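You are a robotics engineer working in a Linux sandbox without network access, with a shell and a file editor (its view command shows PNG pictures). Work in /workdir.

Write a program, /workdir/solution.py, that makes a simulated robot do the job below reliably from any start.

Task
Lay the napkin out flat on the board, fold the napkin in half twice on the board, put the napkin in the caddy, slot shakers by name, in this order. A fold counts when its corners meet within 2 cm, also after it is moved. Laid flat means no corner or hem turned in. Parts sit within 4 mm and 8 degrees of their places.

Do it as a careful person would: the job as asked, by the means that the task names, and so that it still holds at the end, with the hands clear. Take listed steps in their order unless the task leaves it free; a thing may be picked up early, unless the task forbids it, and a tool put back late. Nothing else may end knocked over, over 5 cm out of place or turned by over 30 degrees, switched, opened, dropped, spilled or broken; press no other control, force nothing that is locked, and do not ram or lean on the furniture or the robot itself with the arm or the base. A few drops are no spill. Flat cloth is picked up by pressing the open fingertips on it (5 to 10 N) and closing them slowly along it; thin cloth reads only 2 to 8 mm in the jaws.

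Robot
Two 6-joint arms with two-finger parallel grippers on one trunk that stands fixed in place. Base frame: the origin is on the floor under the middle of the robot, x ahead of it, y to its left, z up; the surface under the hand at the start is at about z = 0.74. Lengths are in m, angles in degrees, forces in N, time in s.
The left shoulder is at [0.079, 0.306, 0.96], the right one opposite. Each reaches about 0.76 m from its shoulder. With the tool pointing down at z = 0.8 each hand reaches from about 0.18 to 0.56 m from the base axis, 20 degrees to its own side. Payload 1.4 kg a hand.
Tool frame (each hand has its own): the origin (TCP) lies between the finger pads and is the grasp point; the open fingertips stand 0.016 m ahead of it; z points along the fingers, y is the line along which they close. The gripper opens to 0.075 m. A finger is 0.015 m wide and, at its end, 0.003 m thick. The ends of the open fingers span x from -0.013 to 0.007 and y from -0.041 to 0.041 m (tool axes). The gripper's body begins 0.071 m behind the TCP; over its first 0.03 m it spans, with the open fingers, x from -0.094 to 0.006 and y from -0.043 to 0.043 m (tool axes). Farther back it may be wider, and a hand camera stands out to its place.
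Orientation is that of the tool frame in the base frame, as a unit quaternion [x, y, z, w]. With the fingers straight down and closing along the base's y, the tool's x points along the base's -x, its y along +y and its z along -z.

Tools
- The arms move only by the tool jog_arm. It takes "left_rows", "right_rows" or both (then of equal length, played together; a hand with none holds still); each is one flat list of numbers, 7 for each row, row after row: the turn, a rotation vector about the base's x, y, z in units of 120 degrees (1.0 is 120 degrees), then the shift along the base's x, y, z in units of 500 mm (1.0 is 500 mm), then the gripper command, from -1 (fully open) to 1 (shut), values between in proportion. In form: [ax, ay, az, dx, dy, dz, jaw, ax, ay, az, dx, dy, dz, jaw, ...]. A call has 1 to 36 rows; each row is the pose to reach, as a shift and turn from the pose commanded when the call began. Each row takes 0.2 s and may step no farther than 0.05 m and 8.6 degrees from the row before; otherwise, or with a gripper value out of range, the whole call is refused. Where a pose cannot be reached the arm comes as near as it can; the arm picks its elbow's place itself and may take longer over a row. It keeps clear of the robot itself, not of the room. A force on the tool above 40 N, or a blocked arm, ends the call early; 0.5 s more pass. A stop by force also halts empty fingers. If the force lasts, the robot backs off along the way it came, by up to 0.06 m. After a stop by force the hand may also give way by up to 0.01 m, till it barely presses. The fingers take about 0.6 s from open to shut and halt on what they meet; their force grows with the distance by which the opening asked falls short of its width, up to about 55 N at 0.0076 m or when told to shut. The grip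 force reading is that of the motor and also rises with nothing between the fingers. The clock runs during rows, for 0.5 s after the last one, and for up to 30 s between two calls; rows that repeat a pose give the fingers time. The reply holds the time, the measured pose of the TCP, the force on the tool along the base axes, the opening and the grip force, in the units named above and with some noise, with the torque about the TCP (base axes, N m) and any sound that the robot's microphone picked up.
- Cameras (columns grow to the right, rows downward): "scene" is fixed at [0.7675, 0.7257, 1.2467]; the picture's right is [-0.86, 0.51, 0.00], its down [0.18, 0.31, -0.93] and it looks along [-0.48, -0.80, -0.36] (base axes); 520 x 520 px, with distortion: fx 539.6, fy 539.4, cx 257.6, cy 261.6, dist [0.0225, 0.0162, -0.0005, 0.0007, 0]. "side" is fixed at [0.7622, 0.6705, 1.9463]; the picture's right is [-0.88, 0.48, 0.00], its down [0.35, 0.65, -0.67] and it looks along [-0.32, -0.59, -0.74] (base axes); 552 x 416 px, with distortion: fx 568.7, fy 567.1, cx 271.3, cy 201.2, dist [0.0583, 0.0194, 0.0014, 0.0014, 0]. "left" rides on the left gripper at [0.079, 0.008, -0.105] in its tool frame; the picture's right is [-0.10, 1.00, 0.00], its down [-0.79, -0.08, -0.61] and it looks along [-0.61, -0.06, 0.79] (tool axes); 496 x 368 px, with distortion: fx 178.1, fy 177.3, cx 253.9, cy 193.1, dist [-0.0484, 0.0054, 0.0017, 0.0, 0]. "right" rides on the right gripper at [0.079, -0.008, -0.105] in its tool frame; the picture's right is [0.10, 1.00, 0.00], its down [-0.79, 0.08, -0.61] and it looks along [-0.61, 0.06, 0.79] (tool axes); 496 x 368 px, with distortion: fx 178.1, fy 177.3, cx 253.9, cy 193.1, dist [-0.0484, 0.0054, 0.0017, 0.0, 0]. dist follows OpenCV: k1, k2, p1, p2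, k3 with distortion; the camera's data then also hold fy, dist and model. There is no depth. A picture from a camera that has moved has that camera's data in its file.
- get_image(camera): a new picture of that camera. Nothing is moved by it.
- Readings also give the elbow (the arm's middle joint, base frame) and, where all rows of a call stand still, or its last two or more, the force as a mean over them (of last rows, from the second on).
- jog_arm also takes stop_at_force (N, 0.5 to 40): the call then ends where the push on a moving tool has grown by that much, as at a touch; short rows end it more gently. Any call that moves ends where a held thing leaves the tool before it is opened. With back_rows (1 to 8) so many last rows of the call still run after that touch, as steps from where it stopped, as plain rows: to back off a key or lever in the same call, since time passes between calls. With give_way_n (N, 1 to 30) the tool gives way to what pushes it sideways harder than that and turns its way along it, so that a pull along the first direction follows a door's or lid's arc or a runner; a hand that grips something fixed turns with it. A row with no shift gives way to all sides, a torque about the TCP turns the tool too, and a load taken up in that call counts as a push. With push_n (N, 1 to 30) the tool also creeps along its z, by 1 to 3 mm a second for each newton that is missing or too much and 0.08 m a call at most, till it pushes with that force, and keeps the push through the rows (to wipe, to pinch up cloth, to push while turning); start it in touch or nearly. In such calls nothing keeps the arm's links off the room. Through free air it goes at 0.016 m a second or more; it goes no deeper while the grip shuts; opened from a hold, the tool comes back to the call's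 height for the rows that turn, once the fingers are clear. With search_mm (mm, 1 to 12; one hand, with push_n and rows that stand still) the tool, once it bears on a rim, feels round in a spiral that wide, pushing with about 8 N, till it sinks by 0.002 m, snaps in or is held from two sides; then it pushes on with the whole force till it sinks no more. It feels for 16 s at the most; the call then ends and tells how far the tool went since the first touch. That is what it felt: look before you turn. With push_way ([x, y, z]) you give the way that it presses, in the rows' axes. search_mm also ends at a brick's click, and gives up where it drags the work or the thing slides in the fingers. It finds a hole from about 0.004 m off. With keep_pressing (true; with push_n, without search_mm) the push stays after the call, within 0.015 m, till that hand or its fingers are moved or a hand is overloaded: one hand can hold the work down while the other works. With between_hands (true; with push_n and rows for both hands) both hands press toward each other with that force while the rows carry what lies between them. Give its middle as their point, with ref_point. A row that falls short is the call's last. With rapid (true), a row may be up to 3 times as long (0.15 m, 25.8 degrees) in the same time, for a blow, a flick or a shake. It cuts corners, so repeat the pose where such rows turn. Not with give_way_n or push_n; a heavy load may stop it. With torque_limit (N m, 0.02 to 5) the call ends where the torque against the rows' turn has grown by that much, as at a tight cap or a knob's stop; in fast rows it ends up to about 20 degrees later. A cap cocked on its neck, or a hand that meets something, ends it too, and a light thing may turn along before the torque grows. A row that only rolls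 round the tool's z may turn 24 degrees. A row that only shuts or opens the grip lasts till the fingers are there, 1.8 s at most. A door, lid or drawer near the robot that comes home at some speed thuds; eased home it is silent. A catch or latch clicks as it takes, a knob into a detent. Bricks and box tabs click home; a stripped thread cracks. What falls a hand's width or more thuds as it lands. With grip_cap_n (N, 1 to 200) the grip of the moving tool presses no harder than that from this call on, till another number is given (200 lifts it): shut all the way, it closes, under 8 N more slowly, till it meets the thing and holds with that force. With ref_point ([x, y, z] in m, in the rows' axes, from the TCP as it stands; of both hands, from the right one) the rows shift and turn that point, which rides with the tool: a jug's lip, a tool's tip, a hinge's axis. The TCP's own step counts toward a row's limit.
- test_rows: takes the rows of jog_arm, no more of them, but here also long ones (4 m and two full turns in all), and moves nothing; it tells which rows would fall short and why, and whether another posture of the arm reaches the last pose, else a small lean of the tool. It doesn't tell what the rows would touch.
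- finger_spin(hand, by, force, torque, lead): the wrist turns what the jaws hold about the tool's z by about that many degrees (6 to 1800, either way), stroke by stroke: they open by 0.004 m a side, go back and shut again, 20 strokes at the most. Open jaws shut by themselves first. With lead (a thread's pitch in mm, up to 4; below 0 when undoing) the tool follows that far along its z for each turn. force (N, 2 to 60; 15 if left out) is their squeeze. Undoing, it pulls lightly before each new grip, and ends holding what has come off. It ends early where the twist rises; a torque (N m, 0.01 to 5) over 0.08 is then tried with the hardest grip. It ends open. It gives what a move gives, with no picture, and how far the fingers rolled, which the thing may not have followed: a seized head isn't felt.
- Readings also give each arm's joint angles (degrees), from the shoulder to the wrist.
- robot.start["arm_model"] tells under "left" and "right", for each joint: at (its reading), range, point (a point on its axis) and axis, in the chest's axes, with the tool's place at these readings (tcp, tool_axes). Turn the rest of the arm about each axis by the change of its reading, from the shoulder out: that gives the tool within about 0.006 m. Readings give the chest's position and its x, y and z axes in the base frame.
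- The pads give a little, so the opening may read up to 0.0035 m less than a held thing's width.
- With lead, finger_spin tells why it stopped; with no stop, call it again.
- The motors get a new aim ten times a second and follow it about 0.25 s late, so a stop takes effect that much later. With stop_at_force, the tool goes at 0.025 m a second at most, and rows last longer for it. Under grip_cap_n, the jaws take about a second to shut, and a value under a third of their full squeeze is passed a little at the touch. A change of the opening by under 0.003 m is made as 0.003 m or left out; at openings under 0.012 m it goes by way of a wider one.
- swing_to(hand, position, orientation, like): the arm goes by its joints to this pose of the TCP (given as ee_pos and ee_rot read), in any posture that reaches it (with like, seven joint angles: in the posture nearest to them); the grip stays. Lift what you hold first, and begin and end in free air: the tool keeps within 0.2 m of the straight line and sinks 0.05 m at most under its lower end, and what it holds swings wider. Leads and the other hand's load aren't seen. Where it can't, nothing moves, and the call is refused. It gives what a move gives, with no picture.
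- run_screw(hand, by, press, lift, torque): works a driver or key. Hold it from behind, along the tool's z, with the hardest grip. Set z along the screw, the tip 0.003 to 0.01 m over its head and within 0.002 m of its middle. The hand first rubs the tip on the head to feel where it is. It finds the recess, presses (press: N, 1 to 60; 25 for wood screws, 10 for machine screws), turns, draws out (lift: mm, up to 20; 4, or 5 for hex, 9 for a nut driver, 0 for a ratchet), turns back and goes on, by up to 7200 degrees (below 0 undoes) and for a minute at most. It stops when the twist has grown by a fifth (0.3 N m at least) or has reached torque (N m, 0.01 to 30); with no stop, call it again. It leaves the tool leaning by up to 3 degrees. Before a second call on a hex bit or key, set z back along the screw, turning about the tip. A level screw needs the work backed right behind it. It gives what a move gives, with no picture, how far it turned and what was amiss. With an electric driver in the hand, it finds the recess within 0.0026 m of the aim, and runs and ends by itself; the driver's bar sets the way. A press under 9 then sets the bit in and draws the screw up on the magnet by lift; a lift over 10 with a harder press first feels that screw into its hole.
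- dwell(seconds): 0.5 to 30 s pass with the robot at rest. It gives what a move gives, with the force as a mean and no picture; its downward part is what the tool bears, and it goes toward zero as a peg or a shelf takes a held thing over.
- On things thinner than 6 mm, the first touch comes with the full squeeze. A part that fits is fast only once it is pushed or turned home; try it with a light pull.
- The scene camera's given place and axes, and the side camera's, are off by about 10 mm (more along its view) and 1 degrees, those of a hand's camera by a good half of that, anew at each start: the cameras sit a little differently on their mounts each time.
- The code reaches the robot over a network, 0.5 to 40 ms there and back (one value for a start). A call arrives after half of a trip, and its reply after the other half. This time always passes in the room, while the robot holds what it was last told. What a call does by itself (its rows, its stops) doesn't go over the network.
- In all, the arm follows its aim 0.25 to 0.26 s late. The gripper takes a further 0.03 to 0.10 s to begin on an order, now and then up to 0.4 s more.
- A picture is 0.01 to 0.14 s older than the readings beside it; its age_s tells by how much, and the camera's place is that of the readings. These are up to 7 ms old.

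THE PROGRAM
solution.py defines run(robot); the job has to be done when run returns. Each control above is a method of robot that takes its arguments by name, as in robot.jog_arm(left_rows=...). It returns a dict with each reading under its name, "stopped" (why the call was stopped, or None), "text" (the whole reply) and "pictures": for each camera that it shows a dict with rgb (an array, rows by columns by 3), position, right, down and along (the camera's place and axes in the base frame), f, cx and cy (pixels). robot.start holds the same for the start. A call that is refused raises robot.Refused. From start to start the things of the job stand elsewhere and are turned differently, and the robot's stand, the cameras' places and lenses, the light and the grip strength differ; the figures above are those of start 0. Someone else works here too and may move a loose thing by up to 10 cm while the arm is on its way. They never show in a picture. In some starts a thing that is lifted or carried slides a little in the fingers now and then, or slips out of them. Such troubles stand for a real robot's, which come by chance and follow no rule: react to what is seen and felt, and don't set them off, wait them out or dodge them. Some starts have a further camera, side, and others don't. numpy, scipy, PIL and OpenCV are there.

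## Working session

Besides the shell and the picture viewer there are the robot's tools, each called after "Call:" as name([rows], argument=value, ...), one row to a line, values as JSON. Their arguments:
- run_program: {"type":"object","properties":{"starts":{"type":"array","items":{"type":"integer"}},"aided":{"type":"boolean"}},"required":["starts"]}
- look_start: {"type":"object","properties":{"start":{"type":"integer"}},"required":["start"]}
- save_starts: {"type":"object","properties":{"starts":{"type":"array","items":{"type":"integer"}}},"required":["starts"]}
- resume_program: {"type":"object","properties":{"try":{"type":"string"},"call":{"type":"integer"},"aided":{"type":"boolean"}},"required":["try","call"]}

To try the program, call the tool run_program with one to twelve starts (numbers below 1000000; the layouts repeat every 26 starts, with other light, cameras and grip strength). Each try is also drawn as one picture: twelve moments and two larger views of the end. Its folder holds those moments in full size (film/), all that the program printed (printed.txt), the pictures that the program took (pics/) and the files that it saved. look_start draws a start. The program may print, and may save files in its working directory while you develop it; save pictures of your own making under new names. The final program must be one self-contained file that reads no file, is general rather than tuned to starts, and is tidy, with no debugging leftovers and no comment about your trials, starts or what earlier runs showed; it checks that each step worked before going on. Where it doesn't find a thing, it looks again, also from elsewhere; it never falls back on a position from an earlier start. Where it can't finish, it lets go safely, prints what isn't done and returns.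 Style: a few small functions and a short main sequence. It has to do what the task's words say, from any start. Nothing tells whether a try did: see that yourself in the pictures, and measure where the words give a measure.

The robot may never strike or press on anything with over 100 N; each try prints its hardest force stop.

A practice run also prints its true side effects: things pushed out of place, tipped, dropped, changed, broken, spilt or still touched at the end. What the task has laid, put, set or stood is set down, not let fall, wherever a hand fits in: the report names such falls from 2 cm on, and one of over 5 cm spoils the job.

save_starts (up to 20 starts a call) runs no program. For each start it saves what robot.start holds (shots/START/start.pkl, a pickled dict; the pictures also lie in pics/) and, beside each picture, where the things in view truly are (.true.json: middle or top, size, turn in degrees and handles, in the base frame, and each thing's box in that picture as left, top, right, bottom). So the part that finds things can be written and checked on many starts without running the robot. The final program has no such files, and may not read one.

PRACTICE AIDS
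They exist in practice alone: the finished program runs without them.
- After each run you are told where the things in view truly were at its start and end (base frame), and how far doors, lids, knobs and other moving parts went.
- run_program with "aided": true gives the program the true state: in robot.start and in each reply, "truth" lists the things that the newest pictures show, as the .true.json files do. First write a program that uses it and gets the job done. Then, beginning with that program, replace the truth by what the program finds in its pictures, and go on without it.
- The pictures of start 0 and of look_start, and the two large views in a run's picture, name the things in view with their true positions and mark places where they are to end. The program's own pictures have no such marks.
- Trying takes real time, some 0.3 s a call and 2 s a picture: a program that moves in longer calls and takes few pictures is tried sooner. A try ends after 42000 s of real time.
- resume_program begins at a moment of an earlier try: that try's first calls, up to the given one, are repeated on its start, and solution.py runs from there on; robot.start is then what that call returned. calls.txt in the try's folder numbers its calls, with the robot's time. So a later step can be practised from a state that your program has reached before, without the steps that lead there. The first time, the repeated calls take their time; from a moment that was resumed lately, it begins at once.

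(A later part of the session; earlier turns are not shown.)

View /workdir/tmp/m.png

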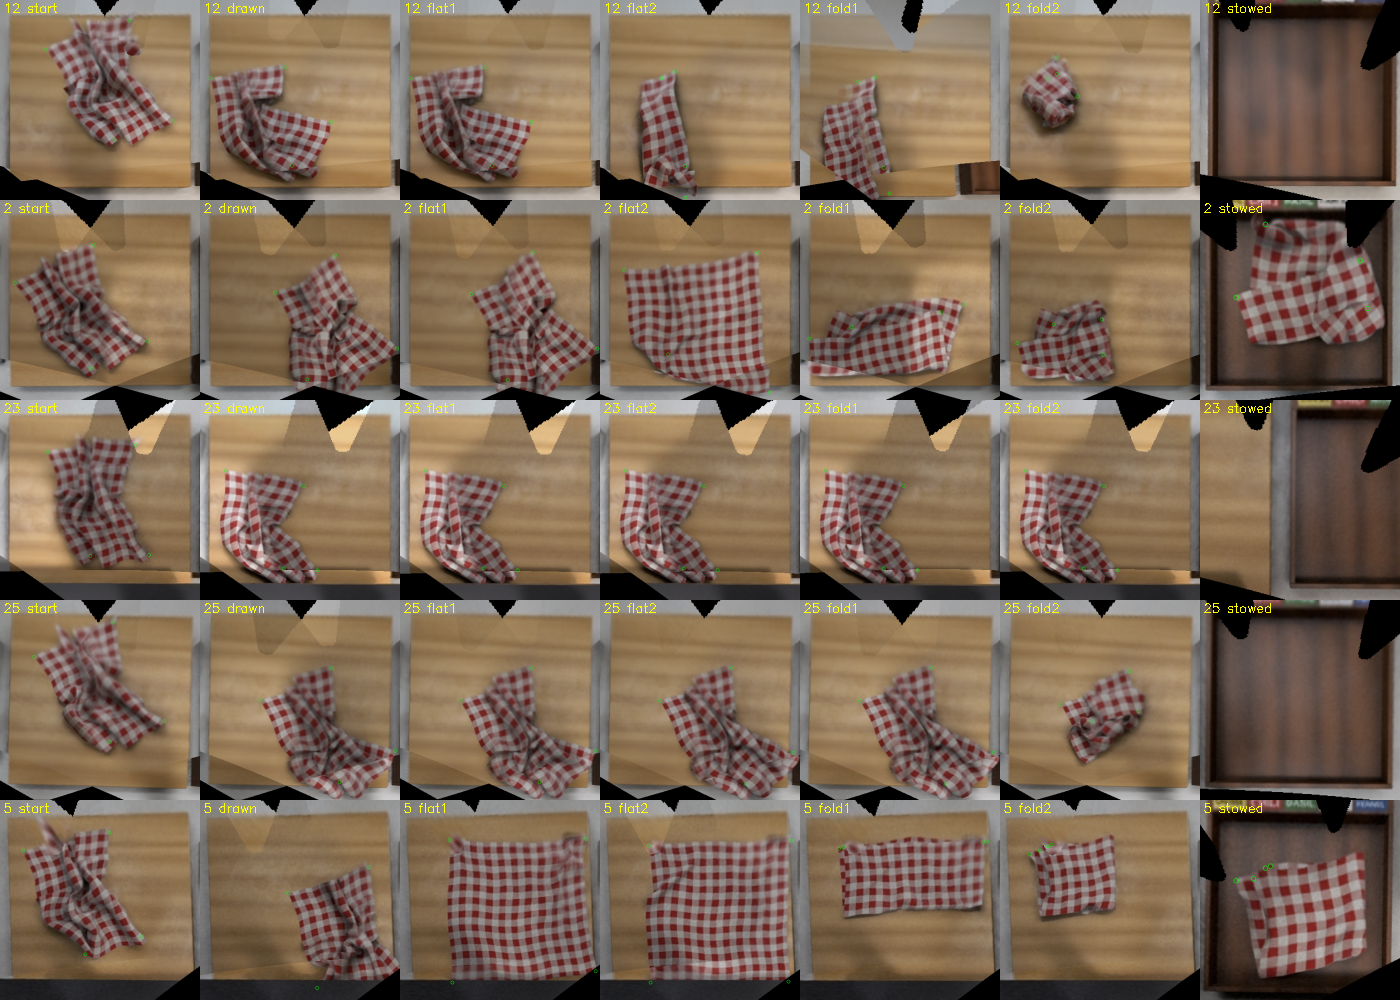

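```bash
cd /workdir; ls; wc -l parts/* exp/base.py exp/p1.py dev/debug.py; cat build.sh last.sh; cat parts/10_geometry.py parts/20_view.py
```

```text
__pycache__
build.sh
dev
exp
last.sh
parts
pics
runs
shots
show.py
solution.py
start0
tmp
  134 parts/10_geometry.py
  188 parts/20_view.py
   91 parts/30_world.py
  142 parts/40_rig.py
   26 parts/50_napkin_sight.py
  160 parts/60_cloth.py
   22 exp/base.py
   58 exp/p1.py
   56 dev/debug.py
  877 total
#!/bin/bash
# usage: build.sh [experiment file]; without one, builds the plain program
cd /workdir
if [ -n "$1" ]; then cat parts/*.py dev/debug.py "$@" > solution.py; else cat parts/*.py > solution.py; fi
python3 -m py_compile solution.py && wc -l solution.py
#!/bin/bash
# usage: [K=runs] last.sh pattern cols width
cd /workdir; ns=$(ls runs | cut -d_ -f1 | uniq | tail -${K:-1}); g=""
for n in $ns; do g="$g,${n}_*"; for d in runs/${n}_*; do echo "== $d"; grep -v "checkpoint\|board'\|fingers True${X:+\|$X}" $d/log.txt | cut -c1-${W:-200}; done; done; [ -n "$1" ] && python3 tmp/crop.py "${g:1}" "$1" ${2:-5} ${3:-360}
"""Lay a napkin flat, fold it twice, put it in the caddy and slot the shakers by name."""
import cv2
import numpy as np
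from scipy import ndimage
from scipy.spatial.transform import Rotation

HANDS = ("left", "right")
AHEAD, LEFT, UP = np.eye(3)
TABLE_Z = 0.74
BOARD_SIZE = np.array([0.38, 0.40, 0.022])
CADDY_SIZE = np.array([0.33, 0.26, 0.03])
BOARD_Z = TABLE_Z + BOARD_SIZE[2]
CLEAR_Z = 0.88                                     # fingertips at this height pass over everything
FULL_OPENING = 0.075
TIP = np.array([0.0, 0.0, 0.016])                  # between the fingertips, in tool axes
FINGER_POINT = np.array([0.004, 0.039, 0.016])     # the point of an open finger that its camera sees
CAMERA_PLACE = np.array([0.079, 0.0, -0.105])


class Unfinished(Exception):
    """A step could not be done."""


# ---------------------------------------------------------------- geometry

def unit(v):
    v = np.asarray(v, float)
    return v / (np.linalg.norm(v, axis=-1, keepdims=True) + 1e-12)


def at_height(xy, z):
    return np.array([xy[0], xy[1], z])


def turn(rotvec):
    return cv2.Rodrigues(np.asarray(rotvec, float))[0]


def rotvec_of(R):
    return Rotation.from_matrix(R).as_rotvec()


def direction(degrees):
    return np.array([np.cos(np.radians(degrees)), np.sin(np.radians(degrees)), 0.0])


def heading_of(v):
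    return np.degrees(np.arctan2(v[1], v[0]))


def wrap(degrees, period=360):
    return (degrees + period / 2) % period - period / 2


def pose(position, R=None):
    T = np.eye(4)
    T[:3, 3] = position
    if R is not None:
        T[:3, :3] = R
    return T


def apply(T, points):
    return np.asarray(points, float) @ T[:3, :3].T + T[:3, 3]


def shifted(T, step):
    return pose(T[:3, 3] + step, T[:3, :3])


def nudged(T, twist):
    return pose(T[:3, 3] + twist[:3], turn(twist[3:]) @ T[:3, :3])


def leaned(T, rotvec):
    """The tool turned about its fingertips."""
    R = turn(rotvec) @ T[:3, :3]
    return pose(apply(T, TIP) - R @ TIP, R)


def tool_pose(point, heading, tilt=0.0, held=TIP):
    """The tool with its point `held` at `point`, its fingers leaning by `tilt` toward `heading`."""
    R = turn(np.radians(heading) * UP) @ turn([0, -np.radians(tilt), 0]) @ np.diag([-1.0, 1.0, -1.0])
    return pose(point - R @ held, R)


class Arm:
    """The kinematics of one arm, with the errors by which it differs from its readings."""

    JOINTS = [0, 1, 3, 4, 5, 6]
    # Spread of: joint offsets, sag of three joints, shift and lean of the base, shift and turn of the camera.
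    ERROR_SPREAD = np.r_[np.radians([1, 1, 1, 2, 2, 2.5]), [0.02, 0.02, 0.05], [0.006] * 3, [0.008, 0.015],
                         [0.006, 0.006, 0.015], [0.012] * 3]

    def __init__(self, model, chest):
        self.home = np.radians(model["at"])[self.JOINTS]
        self.limits = np.radians(model["range"])[self.JOINTS]
        self.limits[2, 0] = np.radians(33)          # a straighter elbow makes the arm unsteady
        self.points = np.array(model["point"])[self.JOINTS] + chest
        self.axes = unit(np.array(model["axis"])[self.JOINTS])
        self.tool = pose(np.add(model["tcp"], chest), Rotation.from_matrix(np.transpose(model["tool_axes"])).as_matrix())
        self.base = self.points[0]

    def chain(self, q):
        T, points, axes = np.eye(4), [], []
        for point, axis, angle in zip(self.points, self.axes, q - self.home):
            points.append(apply(T, point))
            axes.append(T[:3, :3] @ axis)
            R = turn(axis * angle)
            T = T @ pose(point - R @ point, R)
        return T @ self.tool, np.array(points), np.array(axes)

    def correction(self, q, errors):
        """The transform from the tool's pose as read to its true pose."""
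        read, points, axes = self.chain(q)
        lever = ((points[5] + 0.05 * read[:3, 2] - points[1:4]) * np.cross(axes[1:4], UP)).sum(1)
        true = self.chain(q + errors[:6] + np.r_[0, errors[6:9] * lever, 0, 0])[0]
        R = turn([errors[12], errors[13], 0])
        return pose(self.base - R @ self.base + errors[9:12], R) @ true @ np.linalg.inv(read)

    def solve(self, target, margin=0.03):
        """Joint angles for a pose, and by how far (m) they miss it."""
        offset = target[:3, 3] - self.base
        q = np.array([np.arctan2(offset[1], offset[0]) * self.axes[0, 2], 0.4, 1.4, 1.0, 1.57, 0.0])
        for _ in range(30):
            T, points, axes = self.chain(q)
            error = np.r_[target[:3, 3] - T[:3, 3], 0.2 * rotvec_of(target[:3, :3] @ T[:3, :3].T)]
            jacobian = np.vstack([np.cross(axes, T[:3, 3] - points).T, 0.2 * axes.T])
            step = np.linalg.solve(jacobian.T @ jacobian + 2e-4 * np.eye(6), jacobian.T @ error)
            moved = np.clip(q + step * min(1, 0.6 / (np.abs(step).max() + 1e-9)), *(self.limits + [margin, -margin]).T)
            if np.abs(moved - q).max() < 1e-3:
                break
            q = moved
        return q, np.linalg.norm(error)


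# ---------------------------------------------------------------- pictures

def sample(image, uv):
    uv = np.asarray(uv, np.float32)
    flat = uv if uv.ndim == 3 else uv.reshape(-1, 1, 2)
    values = cv2.remap(image, flat, None, cv2.INTER_LINEAR, borderMode=cv2.BORDER_CONSTANT)
    return values.reshape(uv.shape[:-1] + image.shape[2:])


def tones(rgb):
    """Brightness, and the logs of red over green and of green over blue."""
    logs = np.log(np.maximum(rgb, 0) + 4)
    return rgb.max(-1), logs[..., 0] - logs[..., 1], logs[..., 1] - logs[..., 2]


def is_board(rgb):
    value, red, yellow = tones(rgb)
    return (value > 45) & (yellow > 0.14) & (red > 0.06) & (red < 0.08 + 0.75 * yellow)


def is_caddy(rgb):
    value, red, yellow = tones(rgb)
    return (value > 15) & (red > 0.15) & (yellow > 0.04) & (red > 0.08 + 0.75 * yellow)


def is_table(rgb):
    value, red, yellow = tones(rgb)
    return (value > 55) & (np.abs(red) < 0.11) & (np.abs(yellow) < 0.14)


class View:
    """A picture and the pose of the camera that took it."""

    def __init__(self, picture):
        self.rgb = picture["rgb"].astype(np.float32)
        self.focal = np.array([picture["f"], picture.get("fy", picture["f"])])
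        self.centre = np.array([picture["cx"], picture["cy"]])
        self.dist = np.array(picture.get("dist", np.zeros(5)), float)
        axes = np.transpose([picture["right"], picture["down"], picture["along"]])
        self.pose = pose(picture["position"], Rotation.from_matrix(axes).as_matrix())
        self.free = np.ones(self.rgb.shape[:2], np.float32)

    @property
    def place(self):
        return self.pose[:3, 3]

    def project(self, points, T=None):
        T = self.pose if T is None else T
        local = (np.asarray(points) - T[:3, 3]) @ T[:3, :3]
        x, y = np.moveaxis(local[..., :2] / np.maximum(local[..., 2:], 1e-3), -1, 0)
        k1, k2, p1, p2, k3 = self.dist
        r = np.minimum(x * x + y * y, 5)
        scale = 1 + r * (k1 + r * (k2 + r * k3))
        bent = [x * scale + 2 * p1 * x * y + p2 * (r + 2 * x * x), y * scale + p1 * (r + 2 * y * y) + 2 * p2 * x * y]
        return np.stack(bent, -1) * self.focal + self.centre

    def rays(self, uv):
        flat = ((np.asarray(uv, float) - self.centre) / self.focal).reshape(-1, 1, 2)
        flat = cv2.undistortPointsIter(flat, np.eye(3), self.dist, None, None, (3, 30, 1e-9)).reshape(-1, 2)
        return np.c_[flat, np.ones(len(flat))] @ self.pose[:3, :3].T

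    def on_plane(self, uv, z):
        rays = self.rays(uv)
        return self.place + rays * ((z - self.place[2]) / rays[:, 2:])

    def colours(self, points):
        """The colour at each point, and whether the point is in free view."""
        uv = self.project(points)
        return sample(self.rgb, uv), sample(self.free, uv) > 0.99

    def hide(self, points, margin=3):
        """Marks the hull of these points as covered."""
        hull = cv2.convexHull(np.clip(self.project(points), -2000, 2000).astype(np.int32))
        cv2.fillConvexPoly(self.free, hull, 0)
        cv2.polylines(self.free, [hull], True, 0, 2 * margin)

    def hide_gripper(self, tool, opening, margin=3):
        for side in (-1, 1):
            inner = opening / 2
            tip = [[x, side * (inner + y), 0.016] for x in (-0.013, 0.006) for y in (0, 0.003)]
            root = [[x, side * (inner + y), -0.071] for x in (-0.094, 0.006) for y in (0, 0.024)]
            self.hide(apply(tool, tip + root), margin)
        body = [[x, y, z] for x in (-0.094, 0.006) for y in (-0.05, 0.05) for z in (-0.066, -0.13)]
        self.hide(apply(tool, body), margin)


class Grid:
    """A level raster on which pictures are laid out as seen from above; rows run along x, columns along y."""

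    def __init__(self, middle, size, step):
        self.step = step
        self.origin = np.asarray(middle[:2]) - np.asarray(size[:2]) / 2
        self.shape = tuple(np.round(np.asarray(size[:2]) / step).astype(int) + 1)
        self.xy = self.place(np.stack(np.indices(self.shape), -1))

    def place(self, cell):
        return self.origin + np.asarray(cell) * self.step

    def cell(self, xy):
        return (np.asarray(xy)[..., :2] - self.origin) / self.step

    def picture(self, view, z):
        return view.colours(np.dstack([self.xy, np.full(self.shape, z)]))

    def peak(self, score):
        return self.place(np.unravel_index(np.argmax(score), self.shape))


def white_of(view):
    """The colour cast of a camera, taken from the pale table top."""
    rgb, seen = Grid((0.5, 0), (0.5, 1.6), 0.01).picture(view, TABLE_Z)
    rgb = rgb[seen & (rgb.max(-1) < 250)]
    rgb = rgb[rgb[:, 2] > np.percentile(rgb[:, 2], 85)]
    colour = np.median(rgb / rgb[:, 1:2], axis=0)
    return colour.astype(np.float32)


def find_rectangle(views, belongs, size, near=None):
    """The rough middle of a rectangle of this size and colour that has bare table around it."""
    grid = Grid((0.45, 0), (1.0, 2.0), 0.005)
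    inside, around = np.zeros(grid.shape), np.zeros(grid.shape)
    for view in views:
        rgb, seen = grid.picture(view, BOARD_Z)
        inside += seen * (belongs(rgb) - 1.0 * is_table(rgb))
        around += seen * (is_table(rgb) - 1.0 * belongs(rgb))

    def total(image, extra):
        window = np.round((size[:2] + extra) / grid.step).astype(int)
        return ndimage.uniform_filter(image, window, mode="constant") * window.prod()

    score = total(inside, 0) + 2 * (total(around, 0.06) - total(around, 0))
    if near is not None:
        score[np.linalg.norm(grid.xy - near, axis=-1) > 0.55] = 0
    return grid.peak(score) if score.max() > 0.25 * size[:2].prod() / grid.step ** 2 else None


def box_outline(size, eye, count=36):
    """Points on the outline of a box as seen from `eye`, with their outward and lengthwise directions."""
    rows = []
    for axis, sign in ((0, 1), (0, -1), (1, 1), (1, -1)):
        out, along = sign * np.eye(3)[axis], np.eye(3)[1 - axis]
        middle = out * size[axis] / 2
        middle = middle + UP * (0 if (eye - middle) @ out > 0 else size[2])
        rows += [(middle + s * size[1 - axis] * along, out, along) for s in np.linspace(-0.47, 0.47, count)]
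    return np.moveaxis(np.array(rows), 1, 0)


def find_edges(view, points, outward, along, belongs, reach):
    """Seeks the step from a thing's colour to the table's across each outline point."""
    uv = view.project(points)
    tangent = unit(view.project(points + 1e-3 * along) - uv)
    normal = tangent[:, ::-1] * [-1, 1]
    normal *= np.sign(((view.project(points + 1e-3 * outward) - uv) * normal).sum(1))[:, None]
    steps = np.arange(-reach - 4, reach + 4.1, 0.5)
    line = uv[:, None] + steps[:, None] * normal[:, None]
    rgb = sum(sample(view.rgb, line + k * tangent[:, None]) for k in (-1.5, 0, 1.5)) / 3
    free = sample(view.free, line) > 0.99
    signal = rgb @ ([1, 1, -2] if belongs is is_board else [0, -1, 0])
    drop = -ndimage.gaussian_filter1d(signal, 1.8, axis=1, order=1)
    fits = np.roll(belongs(rgb) & free, 5, 1) & np.roll(is_table(rgb) & free, -5, 1)
    fits &= (drop > 1.5) & (drop >= np.roll(drop, 1, 1)) & (drop >= np.roll(drop, -1, 1))
    fits[:, :8] = fits[:, -8:] = False
    found = fits.any(1) & ((points - view.place) @ view.pose[:3, 2] > 0.03)
    best = np.where(fits, drop, 0).argmax(1)[found]
    before, peak, after = (drop[found, best + k] for k in (-1, 0, 1))
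    offset = steps[best] + 0.25 * (before - after) / (before - 2 * peak + after - 1e-9)
    return found, uv[found] + offset[:, None] * normal[found], normal[found]


def find_fingertip(brightness, near):
    """The point of the dark finger that stands near this pixel."""
    left, top = np.round(near).astype(int) - [30, 28]
    patch = cv2.GaussianBlur(brightness, (0, 0), 0.6)[top:top + 70, left:left + 60]
    patch = cv2.resize(patch, None, fx=4, fy=4, interpolation=cv2.INTER_CUBIC)
    dark, behind = np.percentile(patch, 4), np.median(patch[:110])
    for _ in range(2):
        labels, count = ndimage.label(patch < (dark + behind) / 2)
        feet = np.bincount(labels[-1], minlength=count + 1)[1:]
        if not feet.any():
            return None
        rows, columns = np.nonzero(labels == 1 + feet.argmax())
        row, column = rows.min(), columns[rows < rows.min() + 8].mean()
        if row < 16 or not 12 < column < 228:
            return None
        behind = np.median(patch[row - 14:row - 8, int(column) - 12:int(column) + 12])
    return np.array([left + column / 4 - 0.375, top + row / 4 - 0.5]) if behind > dark + 40 else None
```

```bash
cd /workdir; cat parts/30_world.py parts/40_rig.py
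```

```text
# ---------------------------------------------------------------- calibration

class World:
    """Estimates the arms' errors and the poses of board and caddy together, from the hands' pictures."""

    PARTS = {"left": slice(0, 20), "right": slice(20, 40), "board": slice(40, 43), "caddy": slice(43, 46)}
    BOXES = {"board": (BOARD_SIZE, is_board), "caddy": (CADDY_SIZE, is_caddy)}
    PLAY = np.r_[[0.001] * 3, [0.003] * 3]          # what the joints' play adds to one picture
    LOST = np.array([0.025, 0.025, 0.06])

    def __init__(self, start):
        self.arms = {hand: Arm(start["arm_model"][hand], start["chest position"]) for hand in HANDS}
        self.state = np.zeros(46)
        self.covariance = np.diag(np.r_[Arm.ERROR_SPREAD, Arm.ERROR_SPREAD, self.LOST, self.LOST] ** 2)

    def reset(self, name, xy):
        part = self.PARTS[name]
        self.state[part] = [xy[0], xy[1], 0]
        self.covariance[part, :] = self.covariance[:, part] = 0
        self.covariance[part, part] = np.diag(self.LOST ** 2)

    def frame(self, name, state=None):
        """The frame of the board or caddy, at the middle of its underside."""
        x, y, yaw = (self.state if state is None else state)[self.PARTS[name]]
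        return pose([x, y, TABLE_Z], turn(yaw * UP))

    def correction(self, hand, q, state=None):
        return self.arms[hand].correction(q, (self.state if state is None else state)[self.PARTS[hand]])

    def mount(self, hand, state=None):
        """The true camera in the frame of the camera as given."""
        errors = (self.state if state is None else state)[self.PARTS[hand]]
        return pose(errors[14:17], turn(errors[17:20]))

    def update(self, measure, parts, rounds):
        """An iterated Kalman update. `measure(state, round)` gives a residual function of the state and the play."""
        prior = np.r_[self.state, np.zeros(6)]
        information = np.zeros((52, 52))
        information[:46, :46] = np.linalg.inv(self.covariance)
        information[46:, 46:] = np.diag(self.PLAY ** -2.0)
        active = np.r_[tuple(self.PARTS[part] for part in parts) + (slice(46, 52),)]
        state, total = prior.copy(), information
        for scale in rounds:
            residual = measure(state, scale)
            for _ in range(3):
                error = residual(state)
                jacobian = np.zeros((len(error), 52))
                for k in active:
                    jacobian[:, k] = (residual(state + 1e-5 * np.eye(52)[k]) - error) / 1e-5
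                weighted = jacobian.T / (1 + (error / scale) ** 2)
                total = information + weighted @ jacobian
                state -= np.linalg.solve(total, weighted @ error + information @ (state - prior))
        self.state, self.covariance = state[:46], np.linalg.inv(total)[:46, :46]
        return state

    def register(self, hand, view, q, rough=False):
        """Fits a hand's picture to the outlines of board and caddy; returns the count of edge points on each."""
        given, counts = view.pose, {}

        def camera(state):
            return nudged(self.correction(hand, q, state) @ given @ self.mount(hand, state), state[46:])

        def measure(state, scale):
            view.pose, edges = camera(state), {}
            for name, (size, belongs) in self.BOXES.items():
                T = self.frame(name, state)
                points, outward, along = box_outline(size, apply(np.linalg.inv(T), view.place))
                found, uv, normal = find_edges(view, apply(T, points), outward @ T[:3, :3].T, along @ T[:3, :3].T,
                                               belongs, round(6 * scale))
                edges[name], counts[name] = (points[found], uv, normal), found.sum()

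            def residual(state):
                T = camera(state)
                return np.concatenate([((view.project(apply(self.frame(name, state), points), T) - uv) * normal).sum(1)
                                       for name, (points, uv, normal) in edges.items()])
            return residual

        view.pose = camera(self.update(measure, (hand, "board", "caddy"), (5, 3, 1.5, 0.5) if rough else (1.5, 0.5)))
        return counts

    def register_fingers(self, hand, view, tool_in_camera, brightness):
        """Fits the camera's mount to where it sees the open fingertips; returns whether it saw both."""
        points = apply(tool_in_camera, [FINGER_POINT * [1, -1, 1], FINGER_POINT])
        seen = [find_fingertip(brightness, uv) for uv in view.project(points, self.mount(hand))]
        if any(tip is None for tip in seen):
            return False
        self.update(lambda *_: lambda state: 2 * (view.project(points, self.mount(hand, state)) - seen).ravel(),
                    (hand,), (100,))
        return True


# ---------------------------------------------------------------- moving and looking

def between(A, B, share):
    step = rotvec_of(B[:3, :3] @ A[:3, :3].T)
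    return nudged(A, share * np.r_[B[:3, 3] - A[:3, 3], step])


def other(hand):
    return HANDS[hand == "left"]


def side_of(hand):
    return 1 if hand == "left" else -1


class Rig:
    """The robot, commanded and read in true poses."""

    def __init__(self, robot):
        self.robot, self.reading = robot, robot.start
        self.world = World(robot.start)
        self.openings = {hand: robot.start[hand + "_finger_gap"] for hand in HANDS}
        self.whites = {name: white_of(View(picture)) for name, picture in robot.start["pictures"].items()}

    def joints(self, hand):
        return np.radians(self.reading[hand + "_joint angles"])[Arm.JOINTS]

    def read_pose(self, hand):
        return pose(self.reading[hand + "_ee_pos"], Rotation.from_quat(self.reading[hand + "_ee_rot"]).as_matrix())

    def tool(self, hand):
        return self.world.correction(hand, self.joints(hand)) @ self.read_pose(hand)

    def tip(self, hand):
        return apply(self.tool(hand), TIP)

    def gap(self, hand):
        return self.reading[hand + "_finger_gap"]

    def bearing(self, hand, point):
        return heading_of(np.subtract(point[:2], self.world.arms[hand].base[:2]))

    def distance(self, hand, point):
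        return np.linalg.norm(np.subtract(point[:2], self.world.arms[hand].base[:2]))

    def as_read(self, hand, target):
        """The reading that belongs to a true pose."""
        return np.linalg.inv(self.world.correction(hand, self.world.arms[hand].solve(target)[0])) @ target

    def reaches(self, hand, target):
        return self.world.arms[hand].solve(self.as_read(hand, target), 0.06)[1] < 0.001

    def eased(self, hand, target):
        """The pose, leaned outward about the fingertips by as little as brings it within reach."""
        axis = np.cross(direction(self.bearing(hand, apply(target, TIP))), UP)
        poses = (leaned(target, axis * lean) for lean in np.radians(np.arange(0, 85, 3)))
        return next((T for T in poses if self.reaches(hand, T)), target)

    def jog(self, steps, **options):
        """Plays rows of (shift and turn, opening) for each hand; returns why they ended early, if they did."""
        rows = {}
        for hand, hand_steps in steps.items():
            rows[hand + "_rows"] = [float(value) for twist, opening in hand_steps for value in
                                    (*np.degrees(twist[3:]) / 120, *twist[:3] / 0.5, 1 - 2 * min(opening / FULL_OPENING, 1))]
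            self.openings[hand] = hand_steps[-1][1]
        self.reading = self.robot.jog_arm(**rows, **options)
        return self.reading["stopped"] or next((key for key in self.reading if "out of reach" in key), None)

    def go(self, paths, speed=0.2, **options):
        """Moves the hands together through their poses; returns why the move was stopped, if it was."""
        paths = {hand: [self.read_pose(hand)] + [self.as_read(hand, self.eased(hand, T))
                                                 for T in np.reshape(path, (-1, 4, 4))] for hand, path in paths.items()}
        poses = {hand: [] for hand in paths}
        for k in range(1, len(next(iter(paths.values())))):
            legs = {hand: path[k - 1:k + 1] for hand, path in paths.items()}
            count = max(max(np.linalg.norm((B - A)[:3, 3]) / (0.2 * speed),
                            np.linalg.norm(rotvec_of(B[:3, :3] @ A[:3, :3].T)) / 0.135) for A, B in legs.values())
            for hand, (A, B) in legs.items():
                poses[hand] += [between(A, B, share) for share in np.linspace(0, 1, int(count) + 2)[1:]]
        origins, stopped = {hand: path[0] for hand, path in paths.items()}, None
        while next(iter(poses.values())) and not stopped:
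            steps = {}
            for hand, A in origins.items():
                part, poses[hand] = poses[hand][:36], poses[hand][36:]
                steps[hand] = [(np.r_[(T - A)[:3, 3], rotvec_of(T[:3, :3] @ A[:3, :3].T)], self.openings[hand])
                               for T in part]
                origins[hand] = part[-1]
            stopped = self.jog(steps, **options)
        return stopped

    def settle(self, targets, tolerance=0.0015, tries=3):
        """Takes out what the joints' friction leaves of a move."""
        for _ in range(tries):
            off = {hand: T for hand, T in targets.items() if np.linalg.norm((self.tool(hand) - T)[:3, 3]) > tolerance}
            if not off or self.go(off):
                break

    def grip(self, openings, rows=1, wait=0, **options):
        """Changes the openings evenly over so many rows, with the hands at rest."""
        steps = {hand: [(np.zeros(6), value) for value in
                        np.r_[[self.openings[hand]] * wait, np.linspace(self.openings[hand], opening, rows + 1)[1:]]]
                 for hand, opening in openings.items()}
        return self.jog(steps, **options)

    def rise(self, hands, height, speed=0.15):
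        """Lifts the fingertips of these hands straight up to this height."""
        low = {hand: height - self.tip(hand)[2] for hand in hands if self.tip(hand)[2] < height - 0.005}
        return low and self.go({hand: shifted(self.tool(hand), step * UP) for hand, step in low.items()}, speed)

    def rest_pose(self, hand):
        heading = 45 * side_of(hand)
        return tool_pose(at_height(self.world.arms[hand].base + 0.3 * direction(heading), 0.97), heading)

    def travel(self, targets):
        """Takes hands to their poses above all that stands on the table; a hand without one makes way."""
        self.rise(HANDS, CLEAR_Z)
        paths = {hand: [self.rest_pose(hand)] * 2 for hand in HANDS}
        for hand, T in targets.items():
            paths[hand] = [shifted(T, max(CLEAR_Z - apply(T, TIP)[2], 0) * UP), T]
        return self.go(paths)

    def nearer(self, point):
        return min(HANDS, key=lambda hand: self.distance(hand, point))

    def view_of(self, name, picture):
        view = View(picture)
        view.rgb /= self.whites[name]
        return view

    def look(self, hand, rough=False):
        """A picture from a hand's camera, with its true pose."""
        view = self.view_of(hand, self.robot.get_image(camera=hand)["pictures"][hand])
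        given = view.pose
        view.tool_in_camera = np.linalg.inv(given) @ self.read_pose(hand)
        view.pose = given @ self.world.mount(hand)
        view.hide_gripper(self.read_pose(hand), self.gap(hand), 10 if rough else 3)
        view.pose = given
        view.edge_counts = self.world.register(hand, view, self.joints(hand), rough)
        view.tool = view.pose @ np.linalg.inv(self.world.mount(hand)) @ view.tool_in_camera
        return view
```

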